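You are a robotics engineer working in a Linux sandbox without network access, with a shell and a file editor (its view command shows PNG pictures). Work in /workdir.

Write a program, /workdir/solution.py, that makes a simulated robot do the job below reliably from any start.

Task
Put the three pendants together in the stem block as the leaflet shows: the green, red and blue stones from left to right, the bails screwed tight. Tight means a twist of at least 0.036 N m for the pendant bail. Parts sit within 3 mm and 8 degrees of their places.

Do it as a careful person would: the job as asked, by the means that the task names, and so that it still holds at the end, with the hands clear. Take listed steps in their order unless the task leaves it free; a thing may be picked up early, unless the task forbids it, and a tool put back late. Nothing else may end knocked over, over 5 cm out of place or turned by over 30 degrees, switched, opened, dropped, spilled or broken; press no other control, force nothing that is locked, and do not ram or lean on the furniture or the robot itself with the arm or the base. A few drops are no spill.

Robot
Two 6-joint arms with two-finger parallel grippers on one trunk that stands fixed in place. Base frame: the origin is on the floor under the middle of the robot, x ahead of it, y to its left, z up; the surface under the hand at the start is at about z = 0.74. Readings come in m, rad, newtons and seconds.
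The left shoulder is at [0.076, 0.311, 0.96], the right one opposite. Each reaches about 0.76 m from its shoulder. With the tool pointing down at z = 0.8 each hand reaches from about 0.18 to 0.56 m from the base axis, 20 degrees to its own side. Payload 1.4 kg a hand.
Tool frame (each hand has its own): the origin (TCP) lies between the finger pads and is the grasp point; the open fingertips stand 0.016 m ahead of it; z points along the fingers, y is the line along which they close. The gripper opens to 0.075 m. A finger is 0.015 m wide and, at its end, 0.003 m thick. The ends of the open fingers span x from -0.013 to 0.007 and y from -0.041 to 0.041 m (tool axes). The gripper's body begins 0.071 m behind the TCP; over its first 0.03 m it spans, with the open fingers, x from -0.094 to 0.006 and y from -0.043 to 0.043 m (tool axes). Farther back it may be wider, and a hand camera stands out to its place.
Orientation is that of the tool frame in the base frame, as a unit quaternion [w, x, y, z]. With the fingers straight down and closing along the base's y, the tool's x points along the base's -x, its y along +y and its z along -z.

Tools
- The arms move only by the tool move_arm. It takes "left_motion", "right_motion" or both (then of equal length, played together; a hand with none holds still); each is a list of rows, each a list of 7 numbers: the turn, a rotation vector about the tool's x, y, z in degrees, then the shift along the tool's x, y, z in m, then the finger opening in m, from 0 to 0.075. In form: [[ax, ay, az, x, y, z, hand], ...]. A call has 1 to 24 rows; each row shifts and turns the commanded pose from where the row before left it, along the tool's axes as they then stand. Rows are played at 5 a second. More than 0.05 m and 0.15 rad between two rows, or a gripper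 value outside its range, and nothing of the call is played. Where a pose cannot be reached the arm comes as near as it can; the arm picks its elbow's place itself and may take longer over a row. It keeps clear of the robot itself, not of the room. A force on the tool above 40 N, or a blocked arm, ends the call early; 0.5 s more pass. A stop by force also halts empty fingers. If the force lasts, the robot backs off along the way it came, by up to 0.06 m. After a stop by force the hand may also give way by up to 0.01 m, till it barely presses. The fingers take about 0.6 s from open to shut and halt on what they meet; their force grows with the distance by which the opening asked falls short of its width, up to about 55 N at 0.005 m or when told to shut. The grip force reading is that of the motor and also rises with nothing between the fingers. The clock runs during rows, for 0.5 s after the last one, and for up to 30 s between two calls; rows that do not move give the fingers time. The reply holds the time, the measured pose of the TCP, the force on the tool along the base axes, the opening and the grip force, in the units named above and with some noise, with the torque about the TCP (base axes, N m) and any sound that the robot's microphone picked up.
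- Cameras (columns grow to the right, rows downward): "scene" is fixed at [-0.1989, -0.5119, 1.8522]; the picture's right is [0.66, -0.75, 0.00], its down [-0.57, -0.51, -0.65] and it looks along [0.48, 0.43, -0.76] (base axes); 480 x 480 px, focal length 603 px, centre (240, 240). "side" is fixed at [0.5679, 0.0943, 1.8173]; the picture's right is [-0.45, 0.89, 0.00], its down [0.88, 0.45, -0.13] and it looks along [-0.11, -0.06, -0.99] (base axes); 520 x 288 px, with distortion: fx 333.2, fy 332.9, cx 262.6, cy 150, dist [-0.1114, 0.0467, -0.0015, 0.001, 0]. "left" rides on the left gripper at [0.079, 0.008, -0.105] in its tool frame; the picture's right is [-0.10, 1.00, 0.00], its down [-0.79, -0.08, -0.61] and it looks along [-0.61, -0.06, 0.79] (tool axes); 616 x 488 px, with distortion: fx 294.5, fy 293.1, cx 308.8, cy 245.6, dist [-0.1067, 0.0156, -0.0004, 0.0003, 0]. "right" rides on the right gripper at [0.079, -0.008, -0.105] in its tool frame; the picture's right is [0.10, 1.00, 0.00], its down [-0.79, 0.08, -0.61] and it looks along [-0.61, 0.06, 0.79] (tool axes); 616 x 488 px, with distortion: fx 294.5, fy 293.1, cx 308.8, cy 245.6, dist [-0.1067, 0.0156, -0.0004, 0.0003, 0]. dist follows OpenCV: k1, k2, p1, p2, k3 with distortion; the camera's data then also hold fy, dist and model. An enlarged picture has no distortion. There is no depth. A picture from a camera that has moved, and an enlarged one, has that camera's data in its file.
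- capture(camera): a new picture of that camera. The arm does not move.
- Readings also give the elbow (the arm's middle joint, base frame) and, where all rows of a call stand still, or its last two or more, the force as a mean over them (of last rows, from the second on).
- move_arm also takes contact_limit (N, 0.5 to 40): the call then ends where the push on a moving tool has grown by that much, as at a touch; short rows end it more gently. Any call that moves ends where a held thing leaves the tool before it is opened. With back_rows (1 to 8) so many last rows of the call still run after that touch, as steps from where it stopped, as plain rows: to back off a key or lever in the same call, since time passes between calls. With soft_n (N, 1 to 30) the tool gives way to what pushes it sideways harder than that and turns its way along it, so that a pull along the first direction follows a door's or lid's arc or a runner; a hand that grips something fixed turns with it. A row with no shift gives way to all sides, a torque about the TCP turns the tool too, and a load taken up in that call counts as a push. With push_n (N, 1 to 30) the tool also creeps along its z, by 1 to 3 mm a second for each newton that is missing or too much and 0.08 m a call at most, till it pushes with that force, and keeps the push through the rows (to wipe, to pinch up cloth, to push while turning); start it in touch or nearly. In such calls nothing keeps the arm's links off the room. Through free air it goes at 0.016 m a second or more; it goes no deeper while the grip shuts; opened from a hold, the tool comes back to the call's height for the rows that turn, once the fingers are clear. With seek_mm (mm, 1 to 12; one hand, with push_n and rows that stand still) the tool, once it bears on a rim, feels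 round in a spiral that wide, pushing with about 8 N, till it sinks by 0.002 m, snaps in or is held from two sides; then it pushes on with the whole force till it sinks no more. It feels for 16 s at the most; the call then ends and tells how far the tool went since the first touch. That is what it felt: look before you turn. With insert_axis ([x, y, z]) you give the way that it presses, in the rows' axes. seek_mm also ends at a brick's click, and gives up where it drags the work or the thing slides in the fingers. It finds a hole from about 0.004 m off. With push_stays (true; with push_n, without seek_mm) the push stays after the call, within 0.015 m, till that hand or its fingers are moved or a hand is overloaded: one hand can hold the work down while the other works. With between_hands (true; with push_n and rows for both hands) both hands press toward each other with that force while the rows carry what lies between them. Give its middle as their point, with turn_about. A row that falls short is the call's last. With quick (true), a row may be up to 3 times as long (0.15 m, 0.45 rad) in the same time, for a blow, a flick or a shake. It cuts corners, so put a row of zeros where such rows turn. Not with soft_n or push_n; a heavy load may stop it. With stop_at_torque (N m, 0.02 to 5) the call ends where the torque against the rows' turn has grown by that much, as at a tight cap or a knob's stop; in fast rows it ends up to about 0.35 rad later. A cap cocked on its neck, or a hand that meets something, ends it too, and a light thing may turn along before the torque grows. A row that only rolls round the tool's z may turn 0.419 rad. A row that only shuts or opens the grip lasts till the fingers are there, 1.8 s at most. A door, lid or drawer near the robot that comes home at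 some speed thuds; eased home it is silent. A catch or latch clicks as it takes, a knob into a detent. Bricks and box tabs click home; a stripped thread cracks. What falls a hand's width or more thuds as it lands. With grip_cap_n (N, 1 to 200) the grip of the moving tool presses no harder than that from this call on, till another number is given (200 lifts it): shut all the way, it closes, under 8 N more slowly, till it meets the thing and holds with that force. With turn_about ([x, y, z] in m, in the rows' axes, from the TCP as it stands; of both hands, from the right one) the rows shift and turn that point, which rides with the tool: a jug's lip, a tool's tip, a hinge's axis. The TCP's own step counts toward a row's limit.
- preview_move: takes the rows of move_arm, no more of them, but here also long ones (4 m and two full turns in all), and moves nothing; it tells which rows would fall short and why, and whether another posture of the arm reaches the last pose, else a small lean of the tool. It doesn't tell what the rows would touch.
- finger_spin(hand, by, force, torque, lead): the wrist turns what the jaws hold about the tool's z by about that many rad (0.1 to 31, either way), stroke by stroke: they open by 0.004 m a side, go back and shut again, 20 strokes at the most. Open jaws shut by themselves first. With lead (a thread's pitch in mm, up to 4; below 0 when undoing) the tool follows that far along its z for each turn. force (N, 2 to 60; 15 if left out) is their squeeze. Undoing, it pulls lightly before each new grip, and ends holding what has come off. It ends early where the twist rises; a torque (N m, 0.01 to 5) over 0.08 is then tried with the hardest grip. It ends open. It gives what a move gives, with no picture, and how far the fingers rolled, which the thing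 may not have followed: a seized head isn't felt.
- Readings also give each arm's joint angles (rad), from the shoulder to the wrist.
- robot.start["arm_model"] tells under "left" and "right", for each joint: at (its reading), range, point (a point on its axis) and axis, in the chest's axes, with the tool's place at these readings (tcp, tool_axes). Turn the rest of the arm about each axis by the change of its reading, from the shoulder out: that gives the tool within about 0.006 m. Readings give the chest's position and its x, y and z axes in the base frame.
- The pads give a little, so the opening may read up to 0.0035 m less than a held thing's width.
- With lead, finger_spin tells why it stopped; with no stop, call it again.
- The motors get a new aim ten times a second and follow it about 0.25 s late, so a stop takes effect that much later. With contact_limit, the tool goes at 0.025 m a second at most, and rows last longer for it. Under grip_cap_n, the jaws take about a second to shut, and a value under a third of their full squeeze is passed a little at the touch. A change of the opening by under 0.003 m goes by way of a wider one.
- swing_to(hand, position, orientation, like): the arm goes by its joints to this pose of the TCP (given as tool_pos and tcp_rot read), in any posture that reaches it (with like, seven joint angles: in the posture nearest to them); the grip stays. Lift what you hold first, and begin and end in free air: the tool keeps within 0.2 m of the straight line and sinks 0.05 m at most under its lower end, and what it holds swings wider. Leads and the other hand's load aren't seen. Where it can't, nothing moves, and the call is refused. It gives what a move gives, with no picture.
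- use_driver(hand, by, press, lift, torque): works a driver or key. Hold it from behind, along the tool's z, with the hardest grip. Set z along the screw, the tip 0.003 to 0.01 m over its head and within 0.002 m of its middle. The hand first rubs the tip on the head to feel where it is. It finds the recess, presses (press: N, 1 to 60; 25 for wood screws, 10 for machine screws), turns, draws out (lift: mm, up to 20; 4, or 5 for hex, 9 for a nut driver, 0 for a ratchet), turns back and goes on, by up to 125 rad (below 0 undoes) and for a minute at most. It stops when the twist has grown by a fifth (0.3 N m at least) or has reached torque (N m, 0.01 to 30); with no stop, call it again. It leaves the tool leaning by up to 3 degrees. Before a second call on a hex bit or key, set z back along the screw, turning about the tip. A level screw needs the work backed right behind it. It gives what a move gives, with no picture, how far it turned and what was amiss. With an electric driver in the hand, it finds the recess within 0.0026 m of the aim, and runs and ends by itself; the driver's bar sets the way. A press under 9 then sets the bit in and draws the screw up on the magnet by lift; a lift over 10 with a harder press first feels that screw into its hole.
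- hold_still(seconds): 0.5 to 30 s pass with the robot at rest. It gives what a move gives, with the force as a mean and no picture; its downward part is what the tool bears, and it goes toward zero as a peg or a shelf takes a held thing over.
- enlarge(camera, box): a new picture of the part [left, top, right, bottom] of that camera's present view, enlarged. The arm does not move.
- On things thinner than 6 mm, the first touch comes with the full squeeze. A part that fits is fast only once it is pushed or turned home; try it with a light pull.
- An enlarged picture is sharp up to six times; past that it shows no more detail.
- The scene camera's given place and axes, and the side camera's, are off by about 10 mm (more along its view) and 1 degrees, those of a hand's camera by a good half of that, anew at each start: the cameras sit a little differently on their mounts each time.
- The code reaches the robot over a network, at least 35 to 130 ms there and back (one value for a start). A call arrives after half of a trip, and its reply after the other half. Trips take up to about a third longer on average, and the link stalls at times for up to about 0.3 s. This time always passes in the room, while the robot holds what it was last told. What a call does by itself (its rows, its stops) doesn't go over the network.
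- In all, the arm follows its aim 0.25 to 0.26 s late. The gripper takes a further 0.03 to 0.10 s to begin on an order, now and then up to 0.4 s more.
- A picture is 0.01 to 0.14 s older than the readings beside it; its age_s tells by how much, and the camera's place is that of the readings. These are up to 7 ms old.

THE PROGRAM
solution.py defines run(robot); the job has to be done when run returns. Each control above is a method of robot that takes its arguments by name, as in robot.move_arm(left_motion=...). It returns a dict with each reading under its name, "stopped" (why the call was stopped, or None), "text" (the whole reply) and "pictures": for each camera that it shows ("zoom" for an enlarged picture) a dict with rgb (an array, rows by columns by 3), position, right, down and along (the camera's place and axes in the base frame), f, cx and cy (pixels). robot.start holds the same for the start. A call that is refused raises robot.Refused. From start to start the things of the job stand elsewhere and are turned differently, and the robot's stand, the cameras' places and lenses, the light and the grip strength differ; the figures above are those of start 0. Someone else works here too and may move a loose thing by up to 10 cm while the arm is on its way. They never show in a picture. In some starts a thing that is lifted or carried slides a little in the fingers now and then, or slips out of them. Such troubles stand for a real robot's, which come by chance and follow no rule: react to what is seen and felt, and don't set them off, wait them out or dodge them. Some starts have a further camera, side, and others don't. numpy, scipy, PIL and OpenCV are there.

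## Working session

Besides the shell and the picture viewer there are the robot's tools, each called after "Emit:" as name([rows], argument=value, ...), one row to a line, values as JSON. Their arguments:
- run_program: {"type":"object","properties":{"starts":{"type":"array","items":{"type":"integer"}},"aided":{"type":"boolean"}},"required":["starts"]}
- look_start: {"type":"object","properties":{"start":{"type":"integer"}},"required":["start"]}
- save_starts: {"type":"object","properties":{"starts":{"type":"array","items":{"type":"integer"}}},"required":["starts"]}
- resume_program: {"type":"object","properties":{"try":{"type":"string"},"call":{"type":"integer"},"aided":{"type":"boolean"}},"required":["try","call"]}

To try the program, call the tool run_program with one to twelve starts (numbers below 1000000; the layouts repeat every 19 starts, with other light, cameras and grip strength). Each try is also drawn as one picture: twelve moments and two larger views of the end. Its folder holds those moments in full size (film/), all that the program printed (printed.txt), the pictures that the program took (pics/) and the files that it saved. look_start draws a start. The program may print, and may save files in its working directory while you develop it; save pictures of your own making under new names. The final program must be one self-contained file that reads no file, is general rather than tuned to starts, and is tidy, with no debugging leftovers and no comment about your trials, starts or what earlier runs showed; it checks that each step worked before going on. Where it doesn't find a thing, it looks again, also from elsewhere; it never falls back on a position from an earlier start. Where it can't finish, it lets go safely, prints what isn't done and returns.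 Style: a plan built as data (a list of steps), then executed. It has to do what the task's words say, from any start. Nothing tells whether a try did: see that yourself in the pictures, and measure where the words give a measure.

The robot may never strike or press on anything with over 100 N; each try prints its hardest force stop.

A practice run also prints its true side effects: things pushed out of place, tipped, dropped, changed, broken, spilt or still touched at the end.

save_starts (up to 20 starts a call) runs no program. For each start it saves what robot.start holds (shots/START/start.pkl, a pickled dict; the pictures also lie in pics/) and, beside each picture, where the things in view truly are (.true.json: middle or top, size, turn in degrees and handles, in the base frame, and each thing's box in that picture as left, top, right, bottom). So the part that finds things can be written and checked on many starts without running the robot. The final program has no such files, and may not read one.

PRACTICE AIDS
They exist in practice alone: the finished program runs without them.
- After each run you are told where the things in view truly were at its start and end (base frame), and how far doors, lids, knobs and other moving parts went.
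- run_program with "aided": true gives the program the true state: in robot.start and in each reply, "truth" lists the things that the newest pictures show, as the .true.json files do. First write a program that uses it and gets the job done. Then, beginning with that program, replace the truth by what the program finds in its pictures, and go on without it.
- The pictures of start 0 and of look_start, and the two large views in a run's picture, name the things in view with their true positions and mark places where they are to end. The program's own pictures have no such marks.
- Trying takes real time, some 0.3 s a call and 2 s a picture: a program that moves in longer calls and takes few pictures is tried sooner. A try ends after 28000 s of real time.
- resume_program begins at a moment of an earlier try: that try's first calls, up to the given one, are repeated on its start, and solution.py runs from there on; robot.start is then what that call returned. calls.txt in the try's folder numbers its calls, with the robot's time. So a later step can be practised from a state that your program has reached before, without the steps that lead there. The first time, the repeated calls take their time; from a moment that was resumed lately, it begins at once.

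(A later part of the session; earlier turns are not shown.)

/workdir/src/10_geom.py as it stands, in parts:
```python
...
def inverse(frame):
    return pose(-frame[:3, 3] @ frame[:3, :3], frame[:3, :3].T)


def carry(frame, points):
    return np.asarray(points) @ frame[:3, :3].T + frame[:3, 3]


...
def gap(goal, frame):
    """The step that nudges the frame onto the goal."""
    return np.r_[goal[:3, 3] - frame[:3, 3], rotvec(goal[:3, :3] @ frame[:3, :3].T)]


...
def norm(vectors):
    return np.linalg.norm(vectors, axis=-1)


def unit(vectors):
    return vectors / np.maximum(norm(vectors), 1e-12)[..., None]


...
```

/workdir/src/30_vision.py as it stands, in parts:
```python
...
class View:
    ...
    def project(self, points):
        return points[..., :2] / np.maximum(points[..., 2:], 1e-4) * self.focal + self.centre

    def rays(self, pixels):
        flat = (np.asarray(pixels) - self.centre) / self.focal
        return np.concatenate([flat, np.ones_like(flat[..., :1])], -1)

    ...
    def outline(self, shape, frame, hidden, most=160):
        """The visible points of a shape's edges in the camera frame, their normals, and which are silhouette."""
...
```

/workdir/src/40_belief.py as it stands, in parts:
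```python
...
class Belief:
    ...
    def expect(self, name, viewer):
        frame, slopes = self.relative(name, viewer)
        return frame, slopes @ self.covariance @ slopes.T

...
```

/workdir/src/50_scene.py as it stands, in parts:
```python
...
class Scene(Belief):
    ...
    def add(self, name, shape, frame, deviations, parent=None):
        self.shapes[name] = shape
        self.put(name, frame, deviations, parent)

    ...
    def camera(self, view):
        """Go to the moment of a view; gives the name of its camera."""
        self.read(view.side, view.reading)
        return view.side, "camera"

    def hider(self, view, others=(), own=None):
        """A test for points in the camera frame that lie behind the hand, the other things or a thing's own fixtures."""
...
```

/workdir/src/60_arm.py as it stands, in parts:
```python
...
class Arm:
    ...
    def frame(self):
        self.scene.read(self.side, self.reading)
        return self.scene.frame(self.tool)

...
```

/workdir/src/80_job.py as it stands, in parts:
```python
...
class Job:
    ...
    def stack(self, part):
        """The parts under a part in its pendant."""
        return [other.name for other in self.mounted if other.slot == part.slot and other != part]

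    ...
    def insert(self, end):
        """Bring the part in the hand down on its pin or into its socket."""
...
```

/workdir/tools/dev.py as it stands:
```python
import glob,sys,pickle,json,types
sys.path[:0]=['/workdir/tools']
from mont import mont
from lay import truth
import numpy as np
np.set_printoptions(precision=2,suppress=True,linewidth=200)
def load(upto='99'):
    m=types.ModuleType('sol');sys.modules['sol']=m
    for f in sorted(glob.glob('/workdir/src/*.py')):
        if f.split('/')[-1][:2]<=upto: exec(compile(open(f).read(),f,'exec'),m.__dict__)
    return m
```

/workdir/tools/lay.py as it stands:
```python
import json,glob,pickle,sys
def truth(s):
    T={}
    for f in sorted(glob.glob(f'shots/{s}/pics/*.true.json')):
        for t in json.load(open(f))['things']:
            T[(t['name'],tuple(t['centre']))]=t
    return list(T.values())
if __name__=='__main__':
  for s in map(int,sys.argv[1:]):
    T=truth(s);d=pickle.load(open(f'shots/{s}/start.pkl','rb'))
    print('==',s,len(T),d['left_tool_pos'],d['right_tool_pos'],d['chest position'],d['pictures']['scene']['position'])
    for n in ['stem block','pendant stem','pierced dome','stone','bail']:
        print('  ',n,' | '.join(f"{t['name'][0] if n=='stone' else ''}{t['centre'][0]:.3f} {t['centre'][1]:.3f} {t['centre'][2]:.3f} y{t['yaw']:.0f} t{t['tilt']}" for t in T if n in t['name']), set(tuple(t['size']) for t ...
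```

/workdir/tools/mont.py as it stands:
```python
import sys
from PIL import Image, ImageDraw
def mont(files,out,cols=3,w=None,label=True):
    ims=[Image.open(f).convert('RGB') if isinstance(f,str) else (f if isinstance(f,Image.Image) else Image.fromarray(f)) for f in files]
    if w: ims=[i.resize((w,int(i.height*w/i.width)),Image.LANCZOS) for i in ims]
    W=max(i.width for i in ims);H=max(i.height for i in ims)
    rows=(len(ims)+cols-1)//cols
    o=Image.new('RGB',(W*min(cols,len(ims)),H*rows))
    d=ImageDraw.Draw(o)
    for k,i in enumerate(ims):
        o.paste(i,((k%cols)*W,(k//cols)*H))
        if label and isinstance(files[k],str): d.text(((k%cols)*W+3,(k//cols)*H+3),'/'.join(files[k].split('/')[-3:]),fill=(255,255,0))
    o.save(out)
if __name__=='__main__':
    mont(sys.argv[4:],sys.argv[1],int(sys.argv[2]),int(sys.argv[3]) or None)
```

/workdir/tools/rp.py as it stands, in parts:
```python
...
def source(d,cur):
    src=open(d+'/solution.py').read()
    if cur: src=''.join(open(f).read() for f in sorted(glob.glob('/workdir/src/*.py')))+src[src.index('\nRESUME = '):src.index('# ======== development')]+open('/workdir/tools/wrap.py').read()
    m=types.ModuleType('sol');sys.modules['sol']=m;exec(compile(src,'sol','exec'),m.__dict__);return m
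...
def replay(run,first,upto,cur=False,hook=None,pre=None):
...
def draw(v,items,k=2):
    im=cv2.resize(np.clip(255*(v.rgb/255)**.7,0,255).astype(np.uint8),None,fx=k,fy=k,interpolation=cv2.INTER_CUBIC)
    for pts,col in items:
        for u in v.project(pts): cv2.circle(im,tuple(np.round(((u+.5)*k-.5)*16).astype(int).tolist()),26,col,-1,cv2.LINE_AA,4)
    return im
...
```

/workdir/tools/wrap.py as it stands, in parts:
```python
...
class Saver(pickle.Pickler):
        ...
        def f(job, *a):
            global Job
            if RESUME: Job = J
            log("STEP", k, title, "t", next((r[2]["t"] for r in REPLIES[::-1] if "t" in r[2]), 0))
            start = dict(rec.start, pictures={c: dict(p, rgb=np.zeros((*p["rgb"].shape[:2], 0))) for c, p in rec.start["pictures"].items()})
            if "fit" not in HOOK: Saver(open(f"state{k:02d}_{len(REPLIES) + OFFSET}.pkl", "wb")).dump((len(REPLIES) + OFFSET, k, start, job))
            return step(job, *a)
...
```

```bash
cd /workdir && cat src/60_arm.py src/70_plan.py src/90_run.py
```

```text
# ---------------------------------------------------------------- moving an arm

FRICTION = np.array([4, 13, 9, 8, 6.5, 6]) * 1e-3  # the shoulder's is for a load of 10 N m
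STROKE = np.array([0, 16, 16, -32, 0, 0]) * 1e-3    # lowers the tool by about a centimetre
PINCH = np.array([.4, 0, 12]) * MM
CRUISE = TABLE + .11


def bearing(side, place):
    """The direction from an arm's base to a place."""
    x, y = (place - arm_base(side)[:3, 3])[:2]
    return np.arctan2(y, x)


class Arm:
    """An arm, steered in the scene's frame. Each joint's command leads it by what its friction holds back."""

    def __init__(self, robot, scene, side):
        self.robot, self.scene, self.side = robot, scene, side
        self.tool, self.eye = (side, "tool"), (side, "camera")
        self.opening, self.in_step, self.parked = OPEN, False, False
        self.friction, self.sense = FRICTION, np.zeros(6)
        self.note(robot.start)

    def note(self, reply, command=None):
        """Take in a reply. Without a command, the motors' aim is only roughly known."""
        sign = SIDES[self.side]
        angles = np.delete(reply[f"{self.side}_joint angles"], 2) - np.pi / 2 * np.array([0, 0, 1, 1, 1, 0])
        joints = angles * (-sign, 1, 1, 1, sign, sign)
        tool, origins, turns = chain(joints)
        slopes = np.cross(np.einsum("jab,jb->ja", turns, AXES), tool[:3, 3] - origins).T
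        joints += np.linalg.pinv(slopes) @ (reply[f"{self.side}_tool_pos"] - (arm_base(self.side) @ tool)[:3, 3])
        self.command = joints if command is None else command
        self.in_step &= self.command is command
        self.reading = Reading(joints, np.zeros(6), reply[f"{self.side}_gripper_width"])
        self.scene.read(self.side, self.reading)

    def frame(self):
        self.scene.read(self.side, self.reading)
        return self.scene.frame(self.tool)

    def joints_for(self, goal, margin=0.0):
        """The angles that the motors read with the tool at a pose; None if it is out of reach."""
        values = self.scene.values
        true = joints = solve_joints(inverse(values[self.side, "base"]) @ goal @ inverse(values[self.tool]))
        if true is None:
            return None
        for _ in range(1 if margin else 3):
            joints = true - Reading(joints, np.zeros(6), 0).gains() @ values[self.side, "joints"]
        return joints if ((joints > LOWEST + margin) & (joints < HIGHEST - margin)).all() else None

    def joints_near(self, goal):
        """The angles for a pose, with the fingers tilted outwards as far as it takes to reach it."""
        hinge = rot(bearing(self.side, goal[:3, 3]) * Z) @ Y
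        for tilt in np.arange(0, 60, 2) * DEG:
            joints = self.joints_for(nudged(goal, np.r_[0, 0, 0, -tilt * hinge]))
            if joints is not None:
                return joints
        raise Trouble(f"the {self.side} arm cannot reach {goal[:3, 3].round(3)}")

    def leads(self, joints, ways):
        """How far the commands must be ahead of the joints to turn them these ways, or to leave them at rest."""
        leads = ways * self.friction
        leads[1] = (leads[1] - .0025) * gravity_torques(joints)[1] / 10
        return leads

    def play(self, commands, pace=.03, rest=1, **options):
        """Go through a list of joint commands."""
        turn = .25 if options.get("quick") else .11
        path = [chain(self.command)[0]]
        for start, end in itertools.pairwise([self.command, *commands]):
            middle = chain((start + end) / 2)[0]
            ways = 2 * np.array([gap(middle, path[-1]), gap(chain(end)[0], middle)])
            count = int(np.ceil(max(*norm(ways[:, :3]) / pace, *norm(ways[:, 3:]) / turn) - 1e-6))
            path += [chain(joints)[0] for joints in np.linspace(start, end, count + 1)[1:]]
        steps = [inverse(here) @ there for here, there in itertools.pairwise(path)] + rest * [np.eye(4)]
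        rows = [np.r_[rotvec(step[:3, :3]) / DEG, step[:3, 3], self.opening].tolist() for step in steps]
        for first in range(0, len(rows), 24):
            reply = self.robot.move_arm(**{f"{self.side}_motion": rows[first:first + 24]}, **options)
            hitch = reply["stopped"] or "out of reach" in reply["text"] and "out of reach"
            self.note(reply, None if hitch else commands[-1])
            self.parked = False
            if hitch:
                raise Trouble(f"the {self.side} arm stopped: {hitch}")

    def follow(self, route, pace=.008, free=True, **options):
        """Take the joints through a list of angles. In free air, learn from how far they fall short."""
        commands, ways, run, self.sense = [], None, np.zeros(6), .6 * self.sense
        for here, there in itertools.pairwise([self.reading.joints, *route]):
            before, ways = ways, np.sign(there - here) * (np.abs(there - here) > FRICTION / 4)
            run = run * (ways == before) + np.abs(there - here)
            self.sense = np.clip(self.sense + (there - here) / .008, -1, 1)
            commands += [joints + self.leads(joints, ways) for joints in (here, there)[np.array_equal(ways, before):]]
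        self.play(commands, pace, **options)
        if free:
            short = (run > FRICTION) * np.abs(ways) * (self.command - self.reading.joints - self.leads(self.reading.joints, ways))
            short /= max(1, norm(gap(chain(self.command - short)[0], chain(self.command)[0])[:3]) / .004)
            self.friction = np.clip(self.friction + .08 * ways * np.clip(short, -FRICTION, FRICTION), .6 * FRICTION, 1.6 * FRICTION)
            self.command = self.command - .35 * short

    def eased(self):
        """The present leads, cut down so that the joints do not creep on."""
        joints = self.reading.joints
        return np.clip(self.command - joints, self.leads(joints, -.4), self.leads(joints, .4))

    def hold(self):
        self.play([self.reading.joints + self.eased()], rest=0)

    def grip(self, opening, force=200):
        self.hold()
        self.opening = opening
        self.play([self.command], rest=2, grip_cap_n=force)

    def swing(self, goal):
        """A wide move through free air; it also makes the motors' aim known."""
        command = self.joints_near(goal)
        aim = arm_base(self.side) @ chain(command)[0]
        turn = Rotation.from_matrix(aim[:3, :3]).as_quat()[[3, 0, 1, 2]]
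        reply = self.robot.swing_to(hand=self.side, position=aim[:3, 3].tolist(), orientation=turn.tolist())
        self.in_step, self.parked, self.sense = True, False, np.clip((command - self.reading.joints) / .02, -1, 1)
        self.note(reply, command)
        self.play([self.command])

    def travel(self, goal):
        """Up, over and down to a pose."""
        if self.frame()[2, 3] < CRUISE - .01:
            self.lift(CRUISE - self.frame()[2, 3], pace=.02)
        if not self.in_step:
            self.swing(raised(self.frame(), .02))
        start, first = self.frame(), self.reading.joints
        over = raised(goal, max(0, CRUISE - goal[2, 3]))
        last = self.joints_near(over)
        ends, route = [chain(joints)[0][:3, 3] for joints in (first, last)], []
        for share in np.linspace(0, 1, 3 + int(norm(over[:3, 3] - start[:3, 3]) / .028))[1:]:
            between = first + share * (last - first)
            straight = solve_joints(pose(ends[0] + share * (ends[1] - ends[0]), chain(between)[0][:3, :3]))
            route.append(straight if straight is not None and ((straight > LOWEST) & (straight < HIGHEST)).all() else between)
        drop = over[2, 3] - goal[2, 3]
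        route += [self.joints_near(raised(goal, height)) for height in np.arange(0, drop, .02)[::-1]]
        self.follow(route, .03, rest=2)

    def glide(self, *goals, **options):
        """Straight moves from pose to pose."""
        route = []
        for here, goal in itertools.pairwise([self.frame(), *goals]):
            way = gap(goal, here)
            route += [self.joints_near(nudged(here, share * way)) for share in np.linspace(0, 1, 2 + int(norm(way[:3]) / .016))[1:]]
        self.follow(route, **options)

    def miss(self, goal, focus=PINCH):
        return carry(goal, focus) - carry(self.frame(), focus)

    def approach(self, goal, focus=PINCH, tolerance=.5 * MM):
        """Come down on a pose by the same short stroke, till a point on the tool is in place."""
        there = carry(goal, focus)
        for _ in range(5):
            if norm(gap(goal, self.frame())[3:]) < 1.2 * DEG:
                here = carry(self.frame(), focus)
                goal = pose(there, rot((bearing(self.side, there) - bearing(self.side, here)) * Z)) @ pose(-here) @ self.frame()
            joints = self.joints_near(goal)
            self.follow([joints - STROKE, joints])
            if norm(self.miss(goal, focus) * (1, 1, .5)) < tolerance:
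                return

    def sink(self, depth, lag=3.5 * MM):
        """Go straight down in short steps, till the tool is held back by some lag."""
        start = self.frame()
        lead = np.where(STROKE, self.command - self.reading.joints, self.eased())
        for drop in np.linspace(min(depth, .007), depth, 1 + int(max(0, depth - .003) / .005)):
            self.play([self.joints_near(raised(start, -drop)) + lead], pace=.004)
            if norm(self.miss(raised(start, -drop))) > lag:
                return

    def twist(self, goals, torque):
        """Turn through some poses; tells whether that ended early against so much torque."""
        try:
            self.glide(*goals, free=False, quick=True, stop_at_torque=torque)
        except Trouble as trouble:
            return "torque grew" in str(trouble)
        return False

    def wiggle(self):
        """Bear down lightly and push round in a circle, to free something that jams."""
        middle, lead = raised(self.frame(), -2 * MM), self.leads(self.reading.joints, np.sign(STROKE) / 2)
        self.play([self.joints_near(pose(aside) @ middle) + lead for aside in [*lathe((5, 0), (5, 0), sides=8), np.zeros(3)]])

    def lift(self, height, **options):
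        self.glide(raised(self.frame(), height), free=False, **options)

    def park(self):
        if not self.parked:
            sign = SIDES[self.side]
            self.travel(pose((.25, .42 * sign, .95), hand_axes(.5 * sign)))
            self.parked = True

    def look(self, points=None, margin=.02):
        """A view from the hand's camera, whole or enlarged on some points."""
        lens = self.robot.start["pictures"][self.side]
        size = np.array(lens["rgb"].shape[1::-1])
        middle = half = size / 2
        if points is not None:
            seen = carry(inverse(self.frame() @ self.scene.values[self.eye]), points)
            flat = seen[:, :2] / seen[:, 2:]
            pixels = flat / (1 + .107 * norm(flat)[:, None] ** 2) * lens["f"] + (lens["cx"], lens["cy"])
            extent = np.ptp(pixels, axis=0) + 2 * margin * lens["f"] / seen[:, 2].mean()
            half = half * np.clip((extent / size).max(), 1 / 5, 1)
            middle = np.clip((pixels.min(0) + pixels.max(0)) / 2, half, size - half)
        reply = self.robot.enlarge(camera=self.side, box=np.r_[middle - half, middle + half].round().astype(int).tolist())
        return View(reply["pictures"]["zoom"], self.side, replace(self.reading, sense=self.sense))


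# ---------------------------------------------------------------- choosing grasps and ways

HOVER = 40 * MM
BENCH = level_pose(.3, 0, TABLE, -90 * DEG)
TRUNK_FRONT, NEAR_EDGE, LEAFLET_FOOT = .155, .175, .665
SPOTS = [(.335, y) for y in (.27, .21, .33, .39)]
TILTS = range(-35, 50, 5)
DETOUR = 15  # the cost of setting a part down on its way


@dataclass
class Grasp:
    arm: Arm
    tool: np.ndarray  # the tool's pose, from the place that it pinches
    opening: float


def pinching(place, axes):
    """The tool pose that has a place between its fingertips."""
    return pose(place - axes @ (PINCH - 4 * MM * axes[2, 0] * X), axes)


def strain(arm, tool):
    """How awkward a pose is for an arm; infinite if it cannot come down on it."""
    joints = arm.joints_for(tool, .06)
    if joints is None or arm.joints_for(raised(tool, HOVER), .02) is None:
        return np.inf
    if carry(arm_base(arm.side) @ chain(joints)[0], HAND_BULK[arm.side])[..., 0].min() < TRUNK_FRONT:
        return np.inf
    tilt = np.arccos(-tool[2, 2].clip(-1, 1))
    return (tilt / .45) ** 2 + (joints[4] / .7) ** 2 + (joints[5] / 1.4) ** 2 + 12 * max(0, -.2 - joints[2]) ** 2


def crowding(clearance, arm, tool, opening):
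    """How cramped the hand is at a pose; infinite if it touches something."""
    free = clearance(carry(raised(tool, 4 * MM), hand_points(arm.side, opening)))
    sight = np.linspace(PINCH, camera_mount(arm.side)[:3, 3], 40)[6:]
    return np.inf if free < -1 * MM else max(0, 4.5 - free / MM) ** 2.5 + 2 * (clearance(carry(tool, sight)) < 0)


def headings_for(kind, frame):
    """The directions along which the fingers may lie on a part, each with a cost."""
    axis = frame[:3, 2]
    if kind in (STEM, BAIL) and abs(axis[2]) < .7:
        return [(np.arctan2(axis[1], axis[0]) + (flip + skew) * DEG, abs(skew) / 3) for flip in (0, 180) for skew in (0, -12, 12, -24, 24)]
    return [(yaw_of(frame) + turn * DEG, 0) for turn in range(0, 360, 90 if kind is STEM else 15)]


def right_way_up(kind, held):
    """A part's pose in the hand; a stone is taken to have its top towards the wrist."""
    return held @ pose(axes=DOWN) if kind is STONE and held[2, 2] > 0 else held


def best_grasp(scene, arms, name, kind, ending):
    """The cheapest grasp of a part, given the cost of ending up with each way of holding it."""
    frame, clearance = scene.frame(name), scene.room(name)
    place = carry(frame, kind.grip * Z)
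    options = []
    for arm, (heading, cost), tilt in itertools.product(arms, headings_for(kind, frame), TILTS):
        tool = pinching(place, hand_axes(heading, tilt * DEG))
        cost += strain(arm, tool)
        options += [(cost + 2 * abs(shift), arm, tool @ pose(shift * MM * X)) for shift in (0, 2.5, -2)]
    least, best = np.inf, None
    for cost, arm, tool in sorted(options, key=lambda option: option[0]):
        if cost >= least:
            break
        cost += ending(arm, inverse(tool) @ frame)
        for spare, extra in ((14, 0), (9, 1), (6, 3)):
            opening = kind.width + spare * MM
            if cost + extra < least and (total := cost + extra + crowding(clearance, arm, tool, opening)) < least:
                least, best = total, Grasp(arm, pose(-place) @ tool, opening)
    return best


def seating(clearance, kind, seat, slant):
    """An ending with the part on its seat, for a hand that holds it at no more than some slant."""
    lowest = (4 if kind is STEM else -5) * MM

    def ending(arm, held):
        held = right_way_up(kind, held)
        if held[2, 2] > -np.cos(slant * DEG) or abs(held[1, 2]) > .2:
            return np.inf, None
        tools = [seat @ level_pose(0, 0, kind.let_go, turn * DEG) @ inverse(held) for turn in range(0, 360, 90 if kind is STEM else 15)]
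        costs = [strain(arm, tool) for tool in tools]
        costs = [cost + (crowding(clearance, arm, raised(tool, lowest), kind.width + 6 * MM) if cost < np.inf else 0)
                 for cost, tool in zip(costs, tools)]
        oblique = 1 - (held[:3, 2] @ unit(camera_mount(arm.side)[:3, 3] - PINCH)) ** 2
        return min(costs) + (10 if kind is STEM else 10 + 14 * oblique) * oblique, tools[np.argmin(costs)]
    return ending


def staging(scene, name, kind):
    """An ending with the part on a free spot near the arm: upright, or else lying so that the next grasp can right it."""
    clearance = scene.room(name)

    @functools.cache
    def choices(arm):
        spots = [np.array([x, SIDES[arm.side] * y, TABLE + 6 * MM]) for x, y in SPOTS]
        spot = max(spots, key=lambda spot: min(.07, *(norm(scene.points(other) - spot).min() for other in scene.shapes if other != name)))
        tools = np.array([pinching(spot, hand_axes(bearing(arm.side, spot) + turn * DEG, tilt * DEG))
                          for turn in range(-90, 91, 15) for tilt in TILTS])
        return tools, np.array([strain(arm, tool) + crowding(clearance, arm, tool, kind.width + 14 * MM) for tool in tools])

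    def ending(arm, held):
        tools, costs = choices(arm)
        axes = tools[:, :3, :3] @ right_way_up(kind, held)[:3, 2]
        tilts = np.arccos((np.abs(axes) if kind is STONE else axes)[:, 2].clip(-1, 1)) / DEG
        askew = np.abs(axes @ rot(bearing(arm.side, tools[0, :3, 3]) * Z)[:, 1:]).sum(1)
        costs = costs + np.where(tilts < kind.steady, 15 * tilts / kind.steady, 50 + 40 * askew)
        tool = tools[costs.argmin()]
        return DETOUR + costs.min(), raised(tool, TABLE - carry(tool @ held, np.concatenate(kind.shape.solids))[:, 2].min())
    return ending


def block_gaps(places, yaw, points):
    """How far the block stays from the nearest of some points, for each of its places."""
    offsets = (points[:, :2] - places[..., None, :2]) @ rot(yaw * Z)[:2, :2]
    return (np.abs(offsets) - BLOCK.solids[0].max(0)[:2]).max(-1).min(-1, initial=np.inf)


def drag_route(scene):
    """The block's poses on its cheapest way to the bench, round the boards and, if it can be, round the loose parts."""
    start = scene.frame("block")
    shifts = np.meshgrid(np.arange(-28, 10), np.arange(-20, 21), indexing="ij")
    places, yaws = start[:2, 3] + .012 * np.stack(shifts, -1), yaw_of(start) + np.arange(0, 360, 7.5) * DEG
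    fixed = np.concatenate([carry(scene.frame(f"{side} board"), edge_points(box(220, 200, 0, 0)[::2], .015)) for side in SIDES]
                           + [np.linspace((x, -.4, 0), (x, .4, 0), 60) for x in (NEAR_EDGE, LEAFLET_FOOT)])
    loose = np.concatenate([scene.points(name)[::20] for name in scene.shapes if name not in scene.slabs()])
    to_fixed, to_loose = (np.stack([block_gaps(places, yaw, points) for yaw in yaws], -1) for points in (fixed, loose))
    toll = 1 + 40 * np.clip(1 - to_fixed / .022, 0, None) ** 3 + 8 * np.clip(1.5 - to_loose / .02, 0, 1)
    astray = np.clip(np.abs(places - BENCH[:2, 3]) - (.012, .012), 0, None).sum(-1)[..., None] / .012
    askew = np.clip(np.abs(wrapped(yaws - yaw_of(BENCH))) / DEG - 8, 0, None) / 7.5
    moves = np.array([move for move in itertools.product((-1, 0, 1), repeat=3) if any(move)])
    toll[[0, -1]] = toll[:, [0, -1]] = np.inf
    cost, onward = 200 * (astray + askew) + 2 * toll, np.full(toll.shape, -1)
    for _, (number, move) in itertools.product(range(40), enumerate(moves)):
        through = np.roll(cost, -move, (0, 1, 2)) + norm(move) * toll
        onward[through < cost], cost = number, np.minimum(cost, through)
    route = [(28, 20, 0)]
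    while onward[route[-1]] >= 0:
        route.append(tuple((route[-1] + moves[onward[route[-1]]]) % toll.shape))
    return [level_pose(*places[i, j], TABLE, yaws[k]) for i, j, k in route]


def block_grasp(scene, arms, route):
    """The arm and the tool's pose on the block that take it farthest along a route, and how far."""
    clearance = scene.room("block")
    best = -np.inf, None
    for arm, along, flip, tilt in itertools.product(arms, range(-90, 91, 30), (0, np.pi), (0, 15, 30)):
        hold = pinching(np.array([along, 0, 9]) * MM, hand_axes(flip, tilt * DEG))
        costs = []
        for frame in route:
            cost = strain(arm, frame @ hold)
            if cost == np.inf or crowding(clearance, arm, frame @ hold, 56 * MM if costs else 70 * MM) == np.inf:
                break
            costs.append(cost)
        merit = len(costs) - np.mean(costs) - abs(along) / 25 if len(costs) > 1 else -np.inf
        if merit > best[0]:
            best = merit, (arm, hold, len(costs))
    if best[1] is None:
        raise Trouble("no hand can get hold of the block")
    return best[1]


# ---------------------------------------------------------------- the plan

def three(name, kind, home=None):
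    return [Part(f"{place} {name}", kind, slot, home=home) for slot, place in enumerate(("left", "middle", "right"))]


PARTS = [*three("stem", STEM, ("left board", 65, 34.7)),
         *three("lower dome", LOWER_DOME, ("left board", 0, 25.6)),
         *[Part(f"{colour} stone", STONE, slot, colour) for slot, colour in enumerate(("green", "red", "blue"))],
         *three("upper dome", UPPER_DOME, ("right board", 40.5, 27)),
         *three("bail", BAIL)]

PLAN = [("look round", Job.survey),
        ("find the parts", Job.take_stock, PARTS),
        ("bring the block near", Job.bring_block, spread(22, 12)),
        *[(f"fit the {part.name}", Job.mount, part) for part in PARTS],
        *[(f"tighten the {part.name}", Job.screw, part) for part in PARTS if part.kind is BAIL],
        *[(f"check the pendant with the {part.name}", Job.inspect, part) for part in PARTS if part.kind is BAIL],
        ("take the hands away", Job.rest)]


def attempt(job, step, arguments):
    """Do a step, taking stock anew after each trouble; gives the last trouble if it never works."""
    for again in range(4):
        try:
            if again:
                job.recover()
            return step(job, *arguments)
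        except (Trouble, job.robot.Refused) as error:
            trouble = error
    return trouble


def run(robot):
    job = Job(robot)
    for number, (_, step, *arguments) in enumerate(PLAN):
        trouble = attempt(job, step, arguments)
        if trouble:
            with contextlib.suppress(Trouble, robot.Refused):
                job.rest()
            print(f"Stopped, since {trouble}. Not done: " + "; ".join(title for title, *_ in PLAN[number:]))
            return
```

```bash
cd /workdir && cat tools/rp.py | head -60; python tools/rp.py 029_start192 543 600 w=600
```

```text
"""rp.py RUN calls... [cur] [w=] [cols=] [crop=] [log] [n=] [frm=call]: replay from the nearest state; overlays -> tmp/m.png"""
import sys,os;sys.path.insert(0,'/workdir/tools')
from dev import *
import cv2
from PIL import Image
class Stop(BaseException): pass
def source(d,cur):
    src=open(d+'/solution.py').read()
    if cur: src=''.join(open(f).read() for f in sorted(glob.glob('/workdir/src/*.py')))+src[src.index('\nRESUME = '):src.index('# ======== development')]+open('/workdir/tools/wrap.py').read()
    m=types.ModuleType('sol');sys.modules['sol']=m;exec(compile(src,'sol','exec'),m.__dict__);return m
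def data(run):
    d=f'/workdir/runs/{run}';start,R=pickle.load(open(d+'/log.pkl','rb'))
    base=int(open(d+'/log.txt').readline().split()[0])
    ns=[base+k+1 for k,x in enumerate(R) if x[0]=='enlarge']
    files=dict(zip(ns,sorted(glob.glob(d+'/pics/*_zoom.png'),key=lambda f:int(f.split('/')[-1].split('_')[0]))[-len(ns):]))
    return d,start,R,base,files
def replay(run,first,upto,cur=False,hook=None,pre=None):
    d,start,R,base,files=data(run);m=source(d,cur);m.FILES=files
    S=sorted((m.load_state(f,None)[0],f) for f in glob.glob(d+'/state*.pkl'))
    n0,m.RESUME=[s for s in S if s[0]<first and not s[1].split('/')[-1].startswith('state01')][-1]
    class Robot:
        class Refused(Exception): pass
        n=n0
        def __getattr__(s,name):
            def call(**k):
                if cur:
                    while name=='enlarge' and s.n-base<len(R) and R[s.n-base][0]!='enlarge':
                        s.n+=1;m.REPLIES.append(R[s.n-base-1]);a=R[s.n-base-1][1];side=a.get('hand') or ('left' if 'left_motion' in a else 'right')
                        arm=[x for x in m.JOB.arms if x.side==side][0];arm.note(R[s.n-base-1][2],arm.command)
                    if s.n-base<len(R) and s.n<upto and name!='enlarge' and R[s.n-base][0]=='enlarge':
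                        m.REPLIES.pop() if m.REPLIES else setattr(m,'OFFSET',m.OFFSET-1);return [x[2] for x in R[:s.n-base] if x[0]!='enlarge'][-1]
                if s.n-base>=len(R) or s.n>=upto: raise Stop
                n,_,r=R[s.n-base];s.n+=1
                if (n=='enlarge')!=(name=='enlarge'): print('diverged at',s.n);raise Stop
                r=dict(r);r['pictures']={c:dict(p,rgb=np.array(Image.open(files[s.n]).convert('RGB'))) for c,p in r['pictures'].items()}
                return r
            return call
    rb=Robot();rb.start=start;m.HOOK['fit']=(lambda *a:hook(m,rb.n,*a)) if hook else (lambda *a:None);m.RB=rb
    _l=m.load_state
    def l(*a):
        s=_l(*a);m.JOB=s[3];s[3].views=[];return s
    m.load_state=l
    if pre: pre(m)
    try: m.run(rb)
    except Stop: pass
    return m
def draw(v,items,k=2):
    im=cv2.resize(np.clip(255*(v.rgb/255)**.7,0,255).astype(np.uint8),None,fx=k,fy=k,interpolation=cv2.INTER_CUBIC)
    for pts,col in items:
        for u in v.project(pts): cv2.circle(im,tuple(np.round(((u+.5)*k-.5)*16).astype(int).tolist()),26,col,-1,cv2.LINE_AA,4)
    return im
if __name__=='__main__':
    o=dict(x.split('=') for x in sys.argv if '=' in x);calls=[int(x) for x in sys.argv[2:] if x.isdigit()];V={}
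    def hook(m,n,sc,view,name,exp,f):
        if n in calls and f is not None and np.array_equal(view.rgb[::50,::50],np.array(Image.open(m.FILES[n]).convert('RGB'))[::50,::50]):
            h=sc.hider(view,sc.shapes,name);ok=f.merit>=.5
            V.setdefault(n,(view,[]))[1].append((view.outline(sc.shapes[name],f.frame,h,120)[0],(0,255,0) if ok else (255,0,0)))
    files=data(sys.argv[1])[4];calls=[min(k for k in files if k>=n) for n in calls]
    if 'raw' not in sys.argv: m=replay(sys.argv[1],int(o.get('frm',min(calls))),max(calls),'cur' in sys.argv,hook)
    ims=[]
```

View /workdir/tmp/m.png

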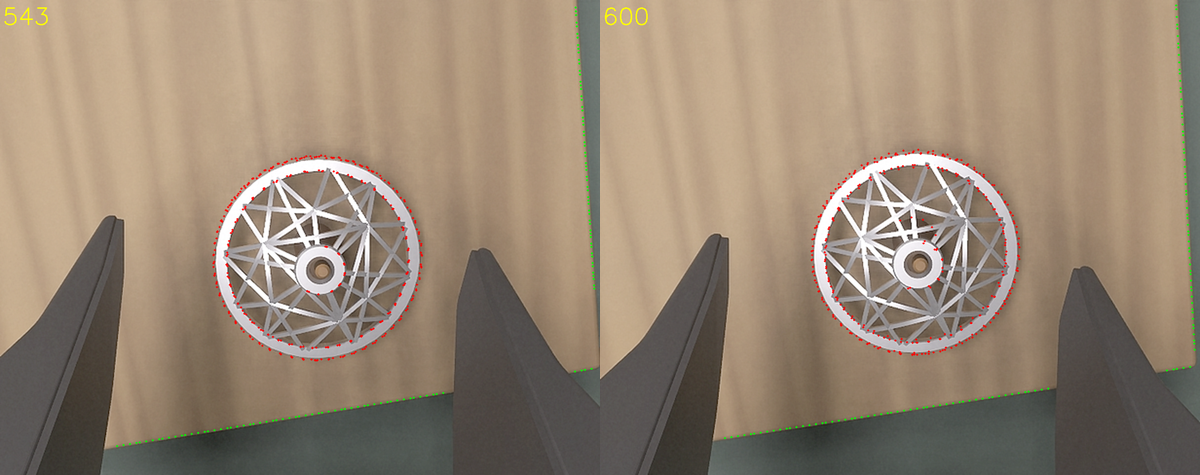

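```bash
cd /workdir && sed -n 60,100p tools/rp.py; cat > tmp/d1.py <<'E'
import sys;sys.path.insert(0,'/workdir/tools')
from rp import *
run,call=sys.argv[1],int(sys.argv[2]);nm=sys.argv[3]
ims=[]
def hook(m,n,sc,view,name,exp,f):
    if n==call and name==nm and f is not None:
        h=sc.hider(view,sc.shapes,name)
        fr,cov=sc.expect(name,sc.camera(view))
        print('sd',np.sqrt(np.diag(cov))[:3]*1e3,np.sqrt(np.diag(cov))[3:]/m.DEG,'sup',f.support,'sur',f.surprise,m.gap(f.frame,fr)[:3]*1e3, 'focal',view.focal, 'dist', fr[2,3])
        p0=view.outline(sc.shapes[name],fr,h,120)[0];p1=view.outline(sc.shapes[name],f.frame,h,160)[0]
        im=draw(view,[(p0,(0,0,255)),(p1,(255,0,0))],3)
        c=(view.project(p1).mean(0)*3).astype(int);r=int(np.ptp(view.project(p1),axis=0).max()*3*.65)
        ims.append(cv2.resize(im[max(0,c[1]-r):c[1]+r,max(0,c[0]-r):c[0]+r],(600,600)))
        pickle.dump((view.rgb,view.focal,view.centre,fr,cov),open('/workdir/tmp/case.pkl','wb'))
replay(run,call,call,'cur' in sys.argv,hook)
Image.fromarray(np.hstack(ims[:3])).save('/workdir/tmp/m.png')
E
python tmp/d1.py 029_start192 543 'right upper dome'
```

```text
    ims=[]
    for n in calls:
        im=draw(*V[n]) if n in V else np.array(Image.open(files[n]).convert('RGB').resize((1232,976),Image.BICUBIC))
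        c=float(o.get('crop',1));H,W=im.shape[:2];im=im[int(H*(1-c)/2):int(H*(1+c)/2),int(W*(1-c)/2):int(W*(1+c)/2)].copy()
        cv2.putText(im,str(n),(5,int(50*c)),0,1.6*c,(255,255,0),2);ims.append(im)
    mont(ims,'/workdir/tmp/'+o.get('out','m')+'.png',int(o.get('cols',min(3,len(ims)))),int(o.get('w',600)))
    if 'log' in sys.argv: print('\n'.join(m.TXT[-int(o.get('n',40)):]))
sd [1.6 1.6 1.4] [1.5 1.5 1.5] sup 0.44375 sur 2.47864113303667 [ 3.4  2.6 -0.7] focal 973.0 dist 0.18479274340934904
sd [2.6 2.5 1.6] [3.4 3.4 3.4] sup 0.4625 sur 1.6559911235346858 [ 3.4  2.6 -0. ] focal 973.0 dist 0.18479274340934904
sd [6.2 5.9 2.7] [9.1 9.1 9.1] sup 0.48125 sur 0.7854924580251373 [3.5 2.5 1.2] focal 973.0 dist 0.18479274340934904
```

View /workdir/tmp/m.png

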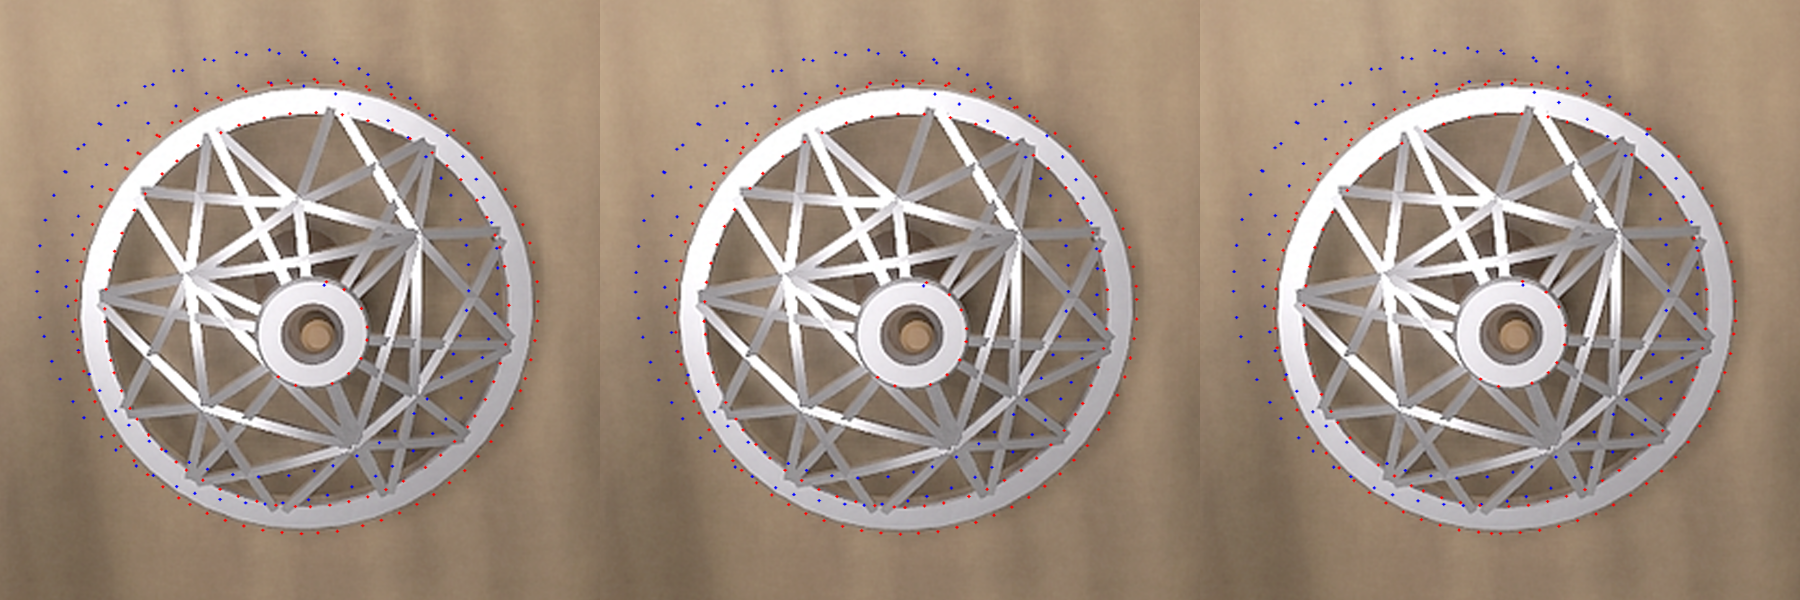

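```bash
cd /workdir && ls runs/029_start192/*.pkl | tr '\n' ' ' | sed 's/runs\/029_start192\///g'; cat > tmp/d2.py <<'E'
import sys;sys.path.insert(0,'/workdir/tools')
from rp import *
run=sys.argv[1];steps=[int(x) for x in sys.argv[2:]]
S={int(f.split('state')[-1][:2]):int(f.split('_')[-1][:-4]) for f in sorted(glob.glob(f'/workdir/runs/{run}/state*.pkl'),key=lambda f:-int(f.split('_')[-1][:-4]))}
C=[]
def hook(m,n,sc,view,name,exp,f):
    if 'dome' in name and f is not None:
        fr,cov=sc.expect(name,sc.camera(view))
        h=sc.hider(view,sc.shapes,name)
        # hidden mask as an image, at the thing's distance
        px=np.stack(np.meshgrid(np.arange(0,view.size[0],2.),np.arange(0,view.size[1],2.)),-1).reshape(-1,2)
        mask=h(m.unit(view.rays(px))*m.norm(f.frame[:3,3])).reshape(view.size[1]//2,-1)
        C.append(dict(run=run,n=n,name=name,file=m.FILES[n],f=view.focal,c=view.centre,fr=fr,cov=cov,fit=f.frame,sup=f.support,sur=f.surprise,mask=np.packbits(mask),shape=mask.shape,parent=sc.parents[name]))
for s in steps:
    try: replay(run,S[s]+1,S.get(s+1,S[s]+20),False,hook)
    except Exception as e: print(run,s,repr(e))
pickle.dump(C,open(f'/workdir/tmp/domes_{run}.pkl','wb'));print(run,len(C),np.round(np.percentile([c['sup'] for c in C],[10,50,90]),2))
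E
time (for r in 190 192 193 194 195 196 197 200 202 203 205 207; do echo 029_start$r; done | OMP_NUM_THREADS=1 xargs -P2 -I{} python tmp/d2.py {} 7 14)
```

```text
log.pkl state00_0.pkl state01_73.pkl state02_107.pkl state03_144.pkl state04_179.pkl state05_215.pkl state06_263.pkl state07_303.pkl state08_332.pkl state09_363.pkl state10_393.pkl state11_420.pkl state12_470.pkl state13_504.pkl state14_540.pkl state14_591.pkl state14_648.pkl state14_703.pkl 029_start192 15 [0.5 0.8 0.9]
029_start190 38 [0.7 0.8 0.8]
029_start193 32 [0.7 0.8 0.9]
029_start194 29 [0.7 0.8 0.9]
029_start195 32 [0.7 0.8 0.9]
029_start196 34 [0.7 0.8 0.9]
029_start197 29 [0.7 0.8 0.9]
029_start200 39 [0.7 0.8 0.9]
029_start202 28 [0.7 0.8 0.9]
029_start203 34 [0.7 0.8 0.8]
029_start205 29 [0.8 0.8 1. ]
029_start207 29 [0.8 0.8 0.9]
real	2m17.428s
user	4m11.762s
sys	0m2.746s
```

```bash
cd /workdir && cat tools/dev.py | head -40; cat > tmp/d3.py <<'E'
import sys;sys.path.insert(0,'/workdir/tools')
from rp import *
from scipy.ndimage import gaussian_filter1d
m=source('/workdir/runs/029_start192',True)
C=sum((pickle.load(open(f,'rb')) for f in sorted(glob.glob('/workdir/tmp/domes_*.pkl'))),[])
rs=np.arange(17,22,.05);ang=np.arange(0,360,3)*m.DEG
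np.set_printoptions(precision=2,linewidth=200)
rows=[];seen=set()
for c in C:
    if (c['run'],c['n'],c['name']) in seen: continue
    seen.add((c['run'],c['n'],c['name']))
    sc=c['f']/c['fit'][2,3]*1e-3
    if sc<4.5: continue
    rgb=np.array(Image.open(c['file']).convert('RGB')).astype(np.float32)
    z=-2.45 if 'upper' in c['name'] else 4.5
    eye=m.inverse(c['fit'])[:3,3];a0=np.arctan2(eye[1],eye[0])
    P=np.stack([rs[None]*np.cos(ang+a0)[:,None],rs[None]*np.sin(ang+a0)[:,None],np.full((len(ang),len(rs)),z)],-1)*1e-3
    Q=m.carry(c['fit'],P);px=Q[...,:2]/Q[...,2:]*c['f']+c['c']
    mask=np.unpackbits(c['mask'])[:np.prod(c['shape'])].reshape(c['shape'])
    hid=cv2.remap(mask,(px/2).astype(np.float32),None,cv2.INTER_NEAREST,borderValue=1).any(1)
    col=cv2.remap(rgb,px.astype(np.float32),None,cv2.INTER_LINEAR)
    col[hid]=0
    rows.append((c,col,sc))
print(len(rows))
ims=[]
for c,col,sc in rows[::max(1,len(rows)//36)][:36]:
    im=cv2.resize(col.astype(np.uint8),(200,240));
    for r in (18,20,20.6): x=int((r-17)/.05*2);im[::6,x]=(255,0,0)
    cv2.putText(im,f"{c['run'][-3:]} {c['n']} {c['name'].split()[1][0]} {c['sup']:.2f}",(2,12),0,.45,(0,255,0),1);ims.append(im)
mont(ims,'/workdir/tmp/m.png',9,200)
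E
python tmp/d3.py
```

```text
import glob,sys,pickle,json,types
sys.path[:0]=['/workdir/tools']
from mont import mont
from lay import truth
import numpy as np
np.set_printoptions(precision=2,suppress=True,linewidth=200)
def load(upto='99'):
    m=types.ModuleType('sol');sys.modules['sol']=m
    for f in sorted(glob.glob('/workdir/src/*.py')):
        if f.split('/')[-1][:2]<=upto: exec(compile(open(f).read(),f,'exec'),m.__dict__)
    return m
211
```

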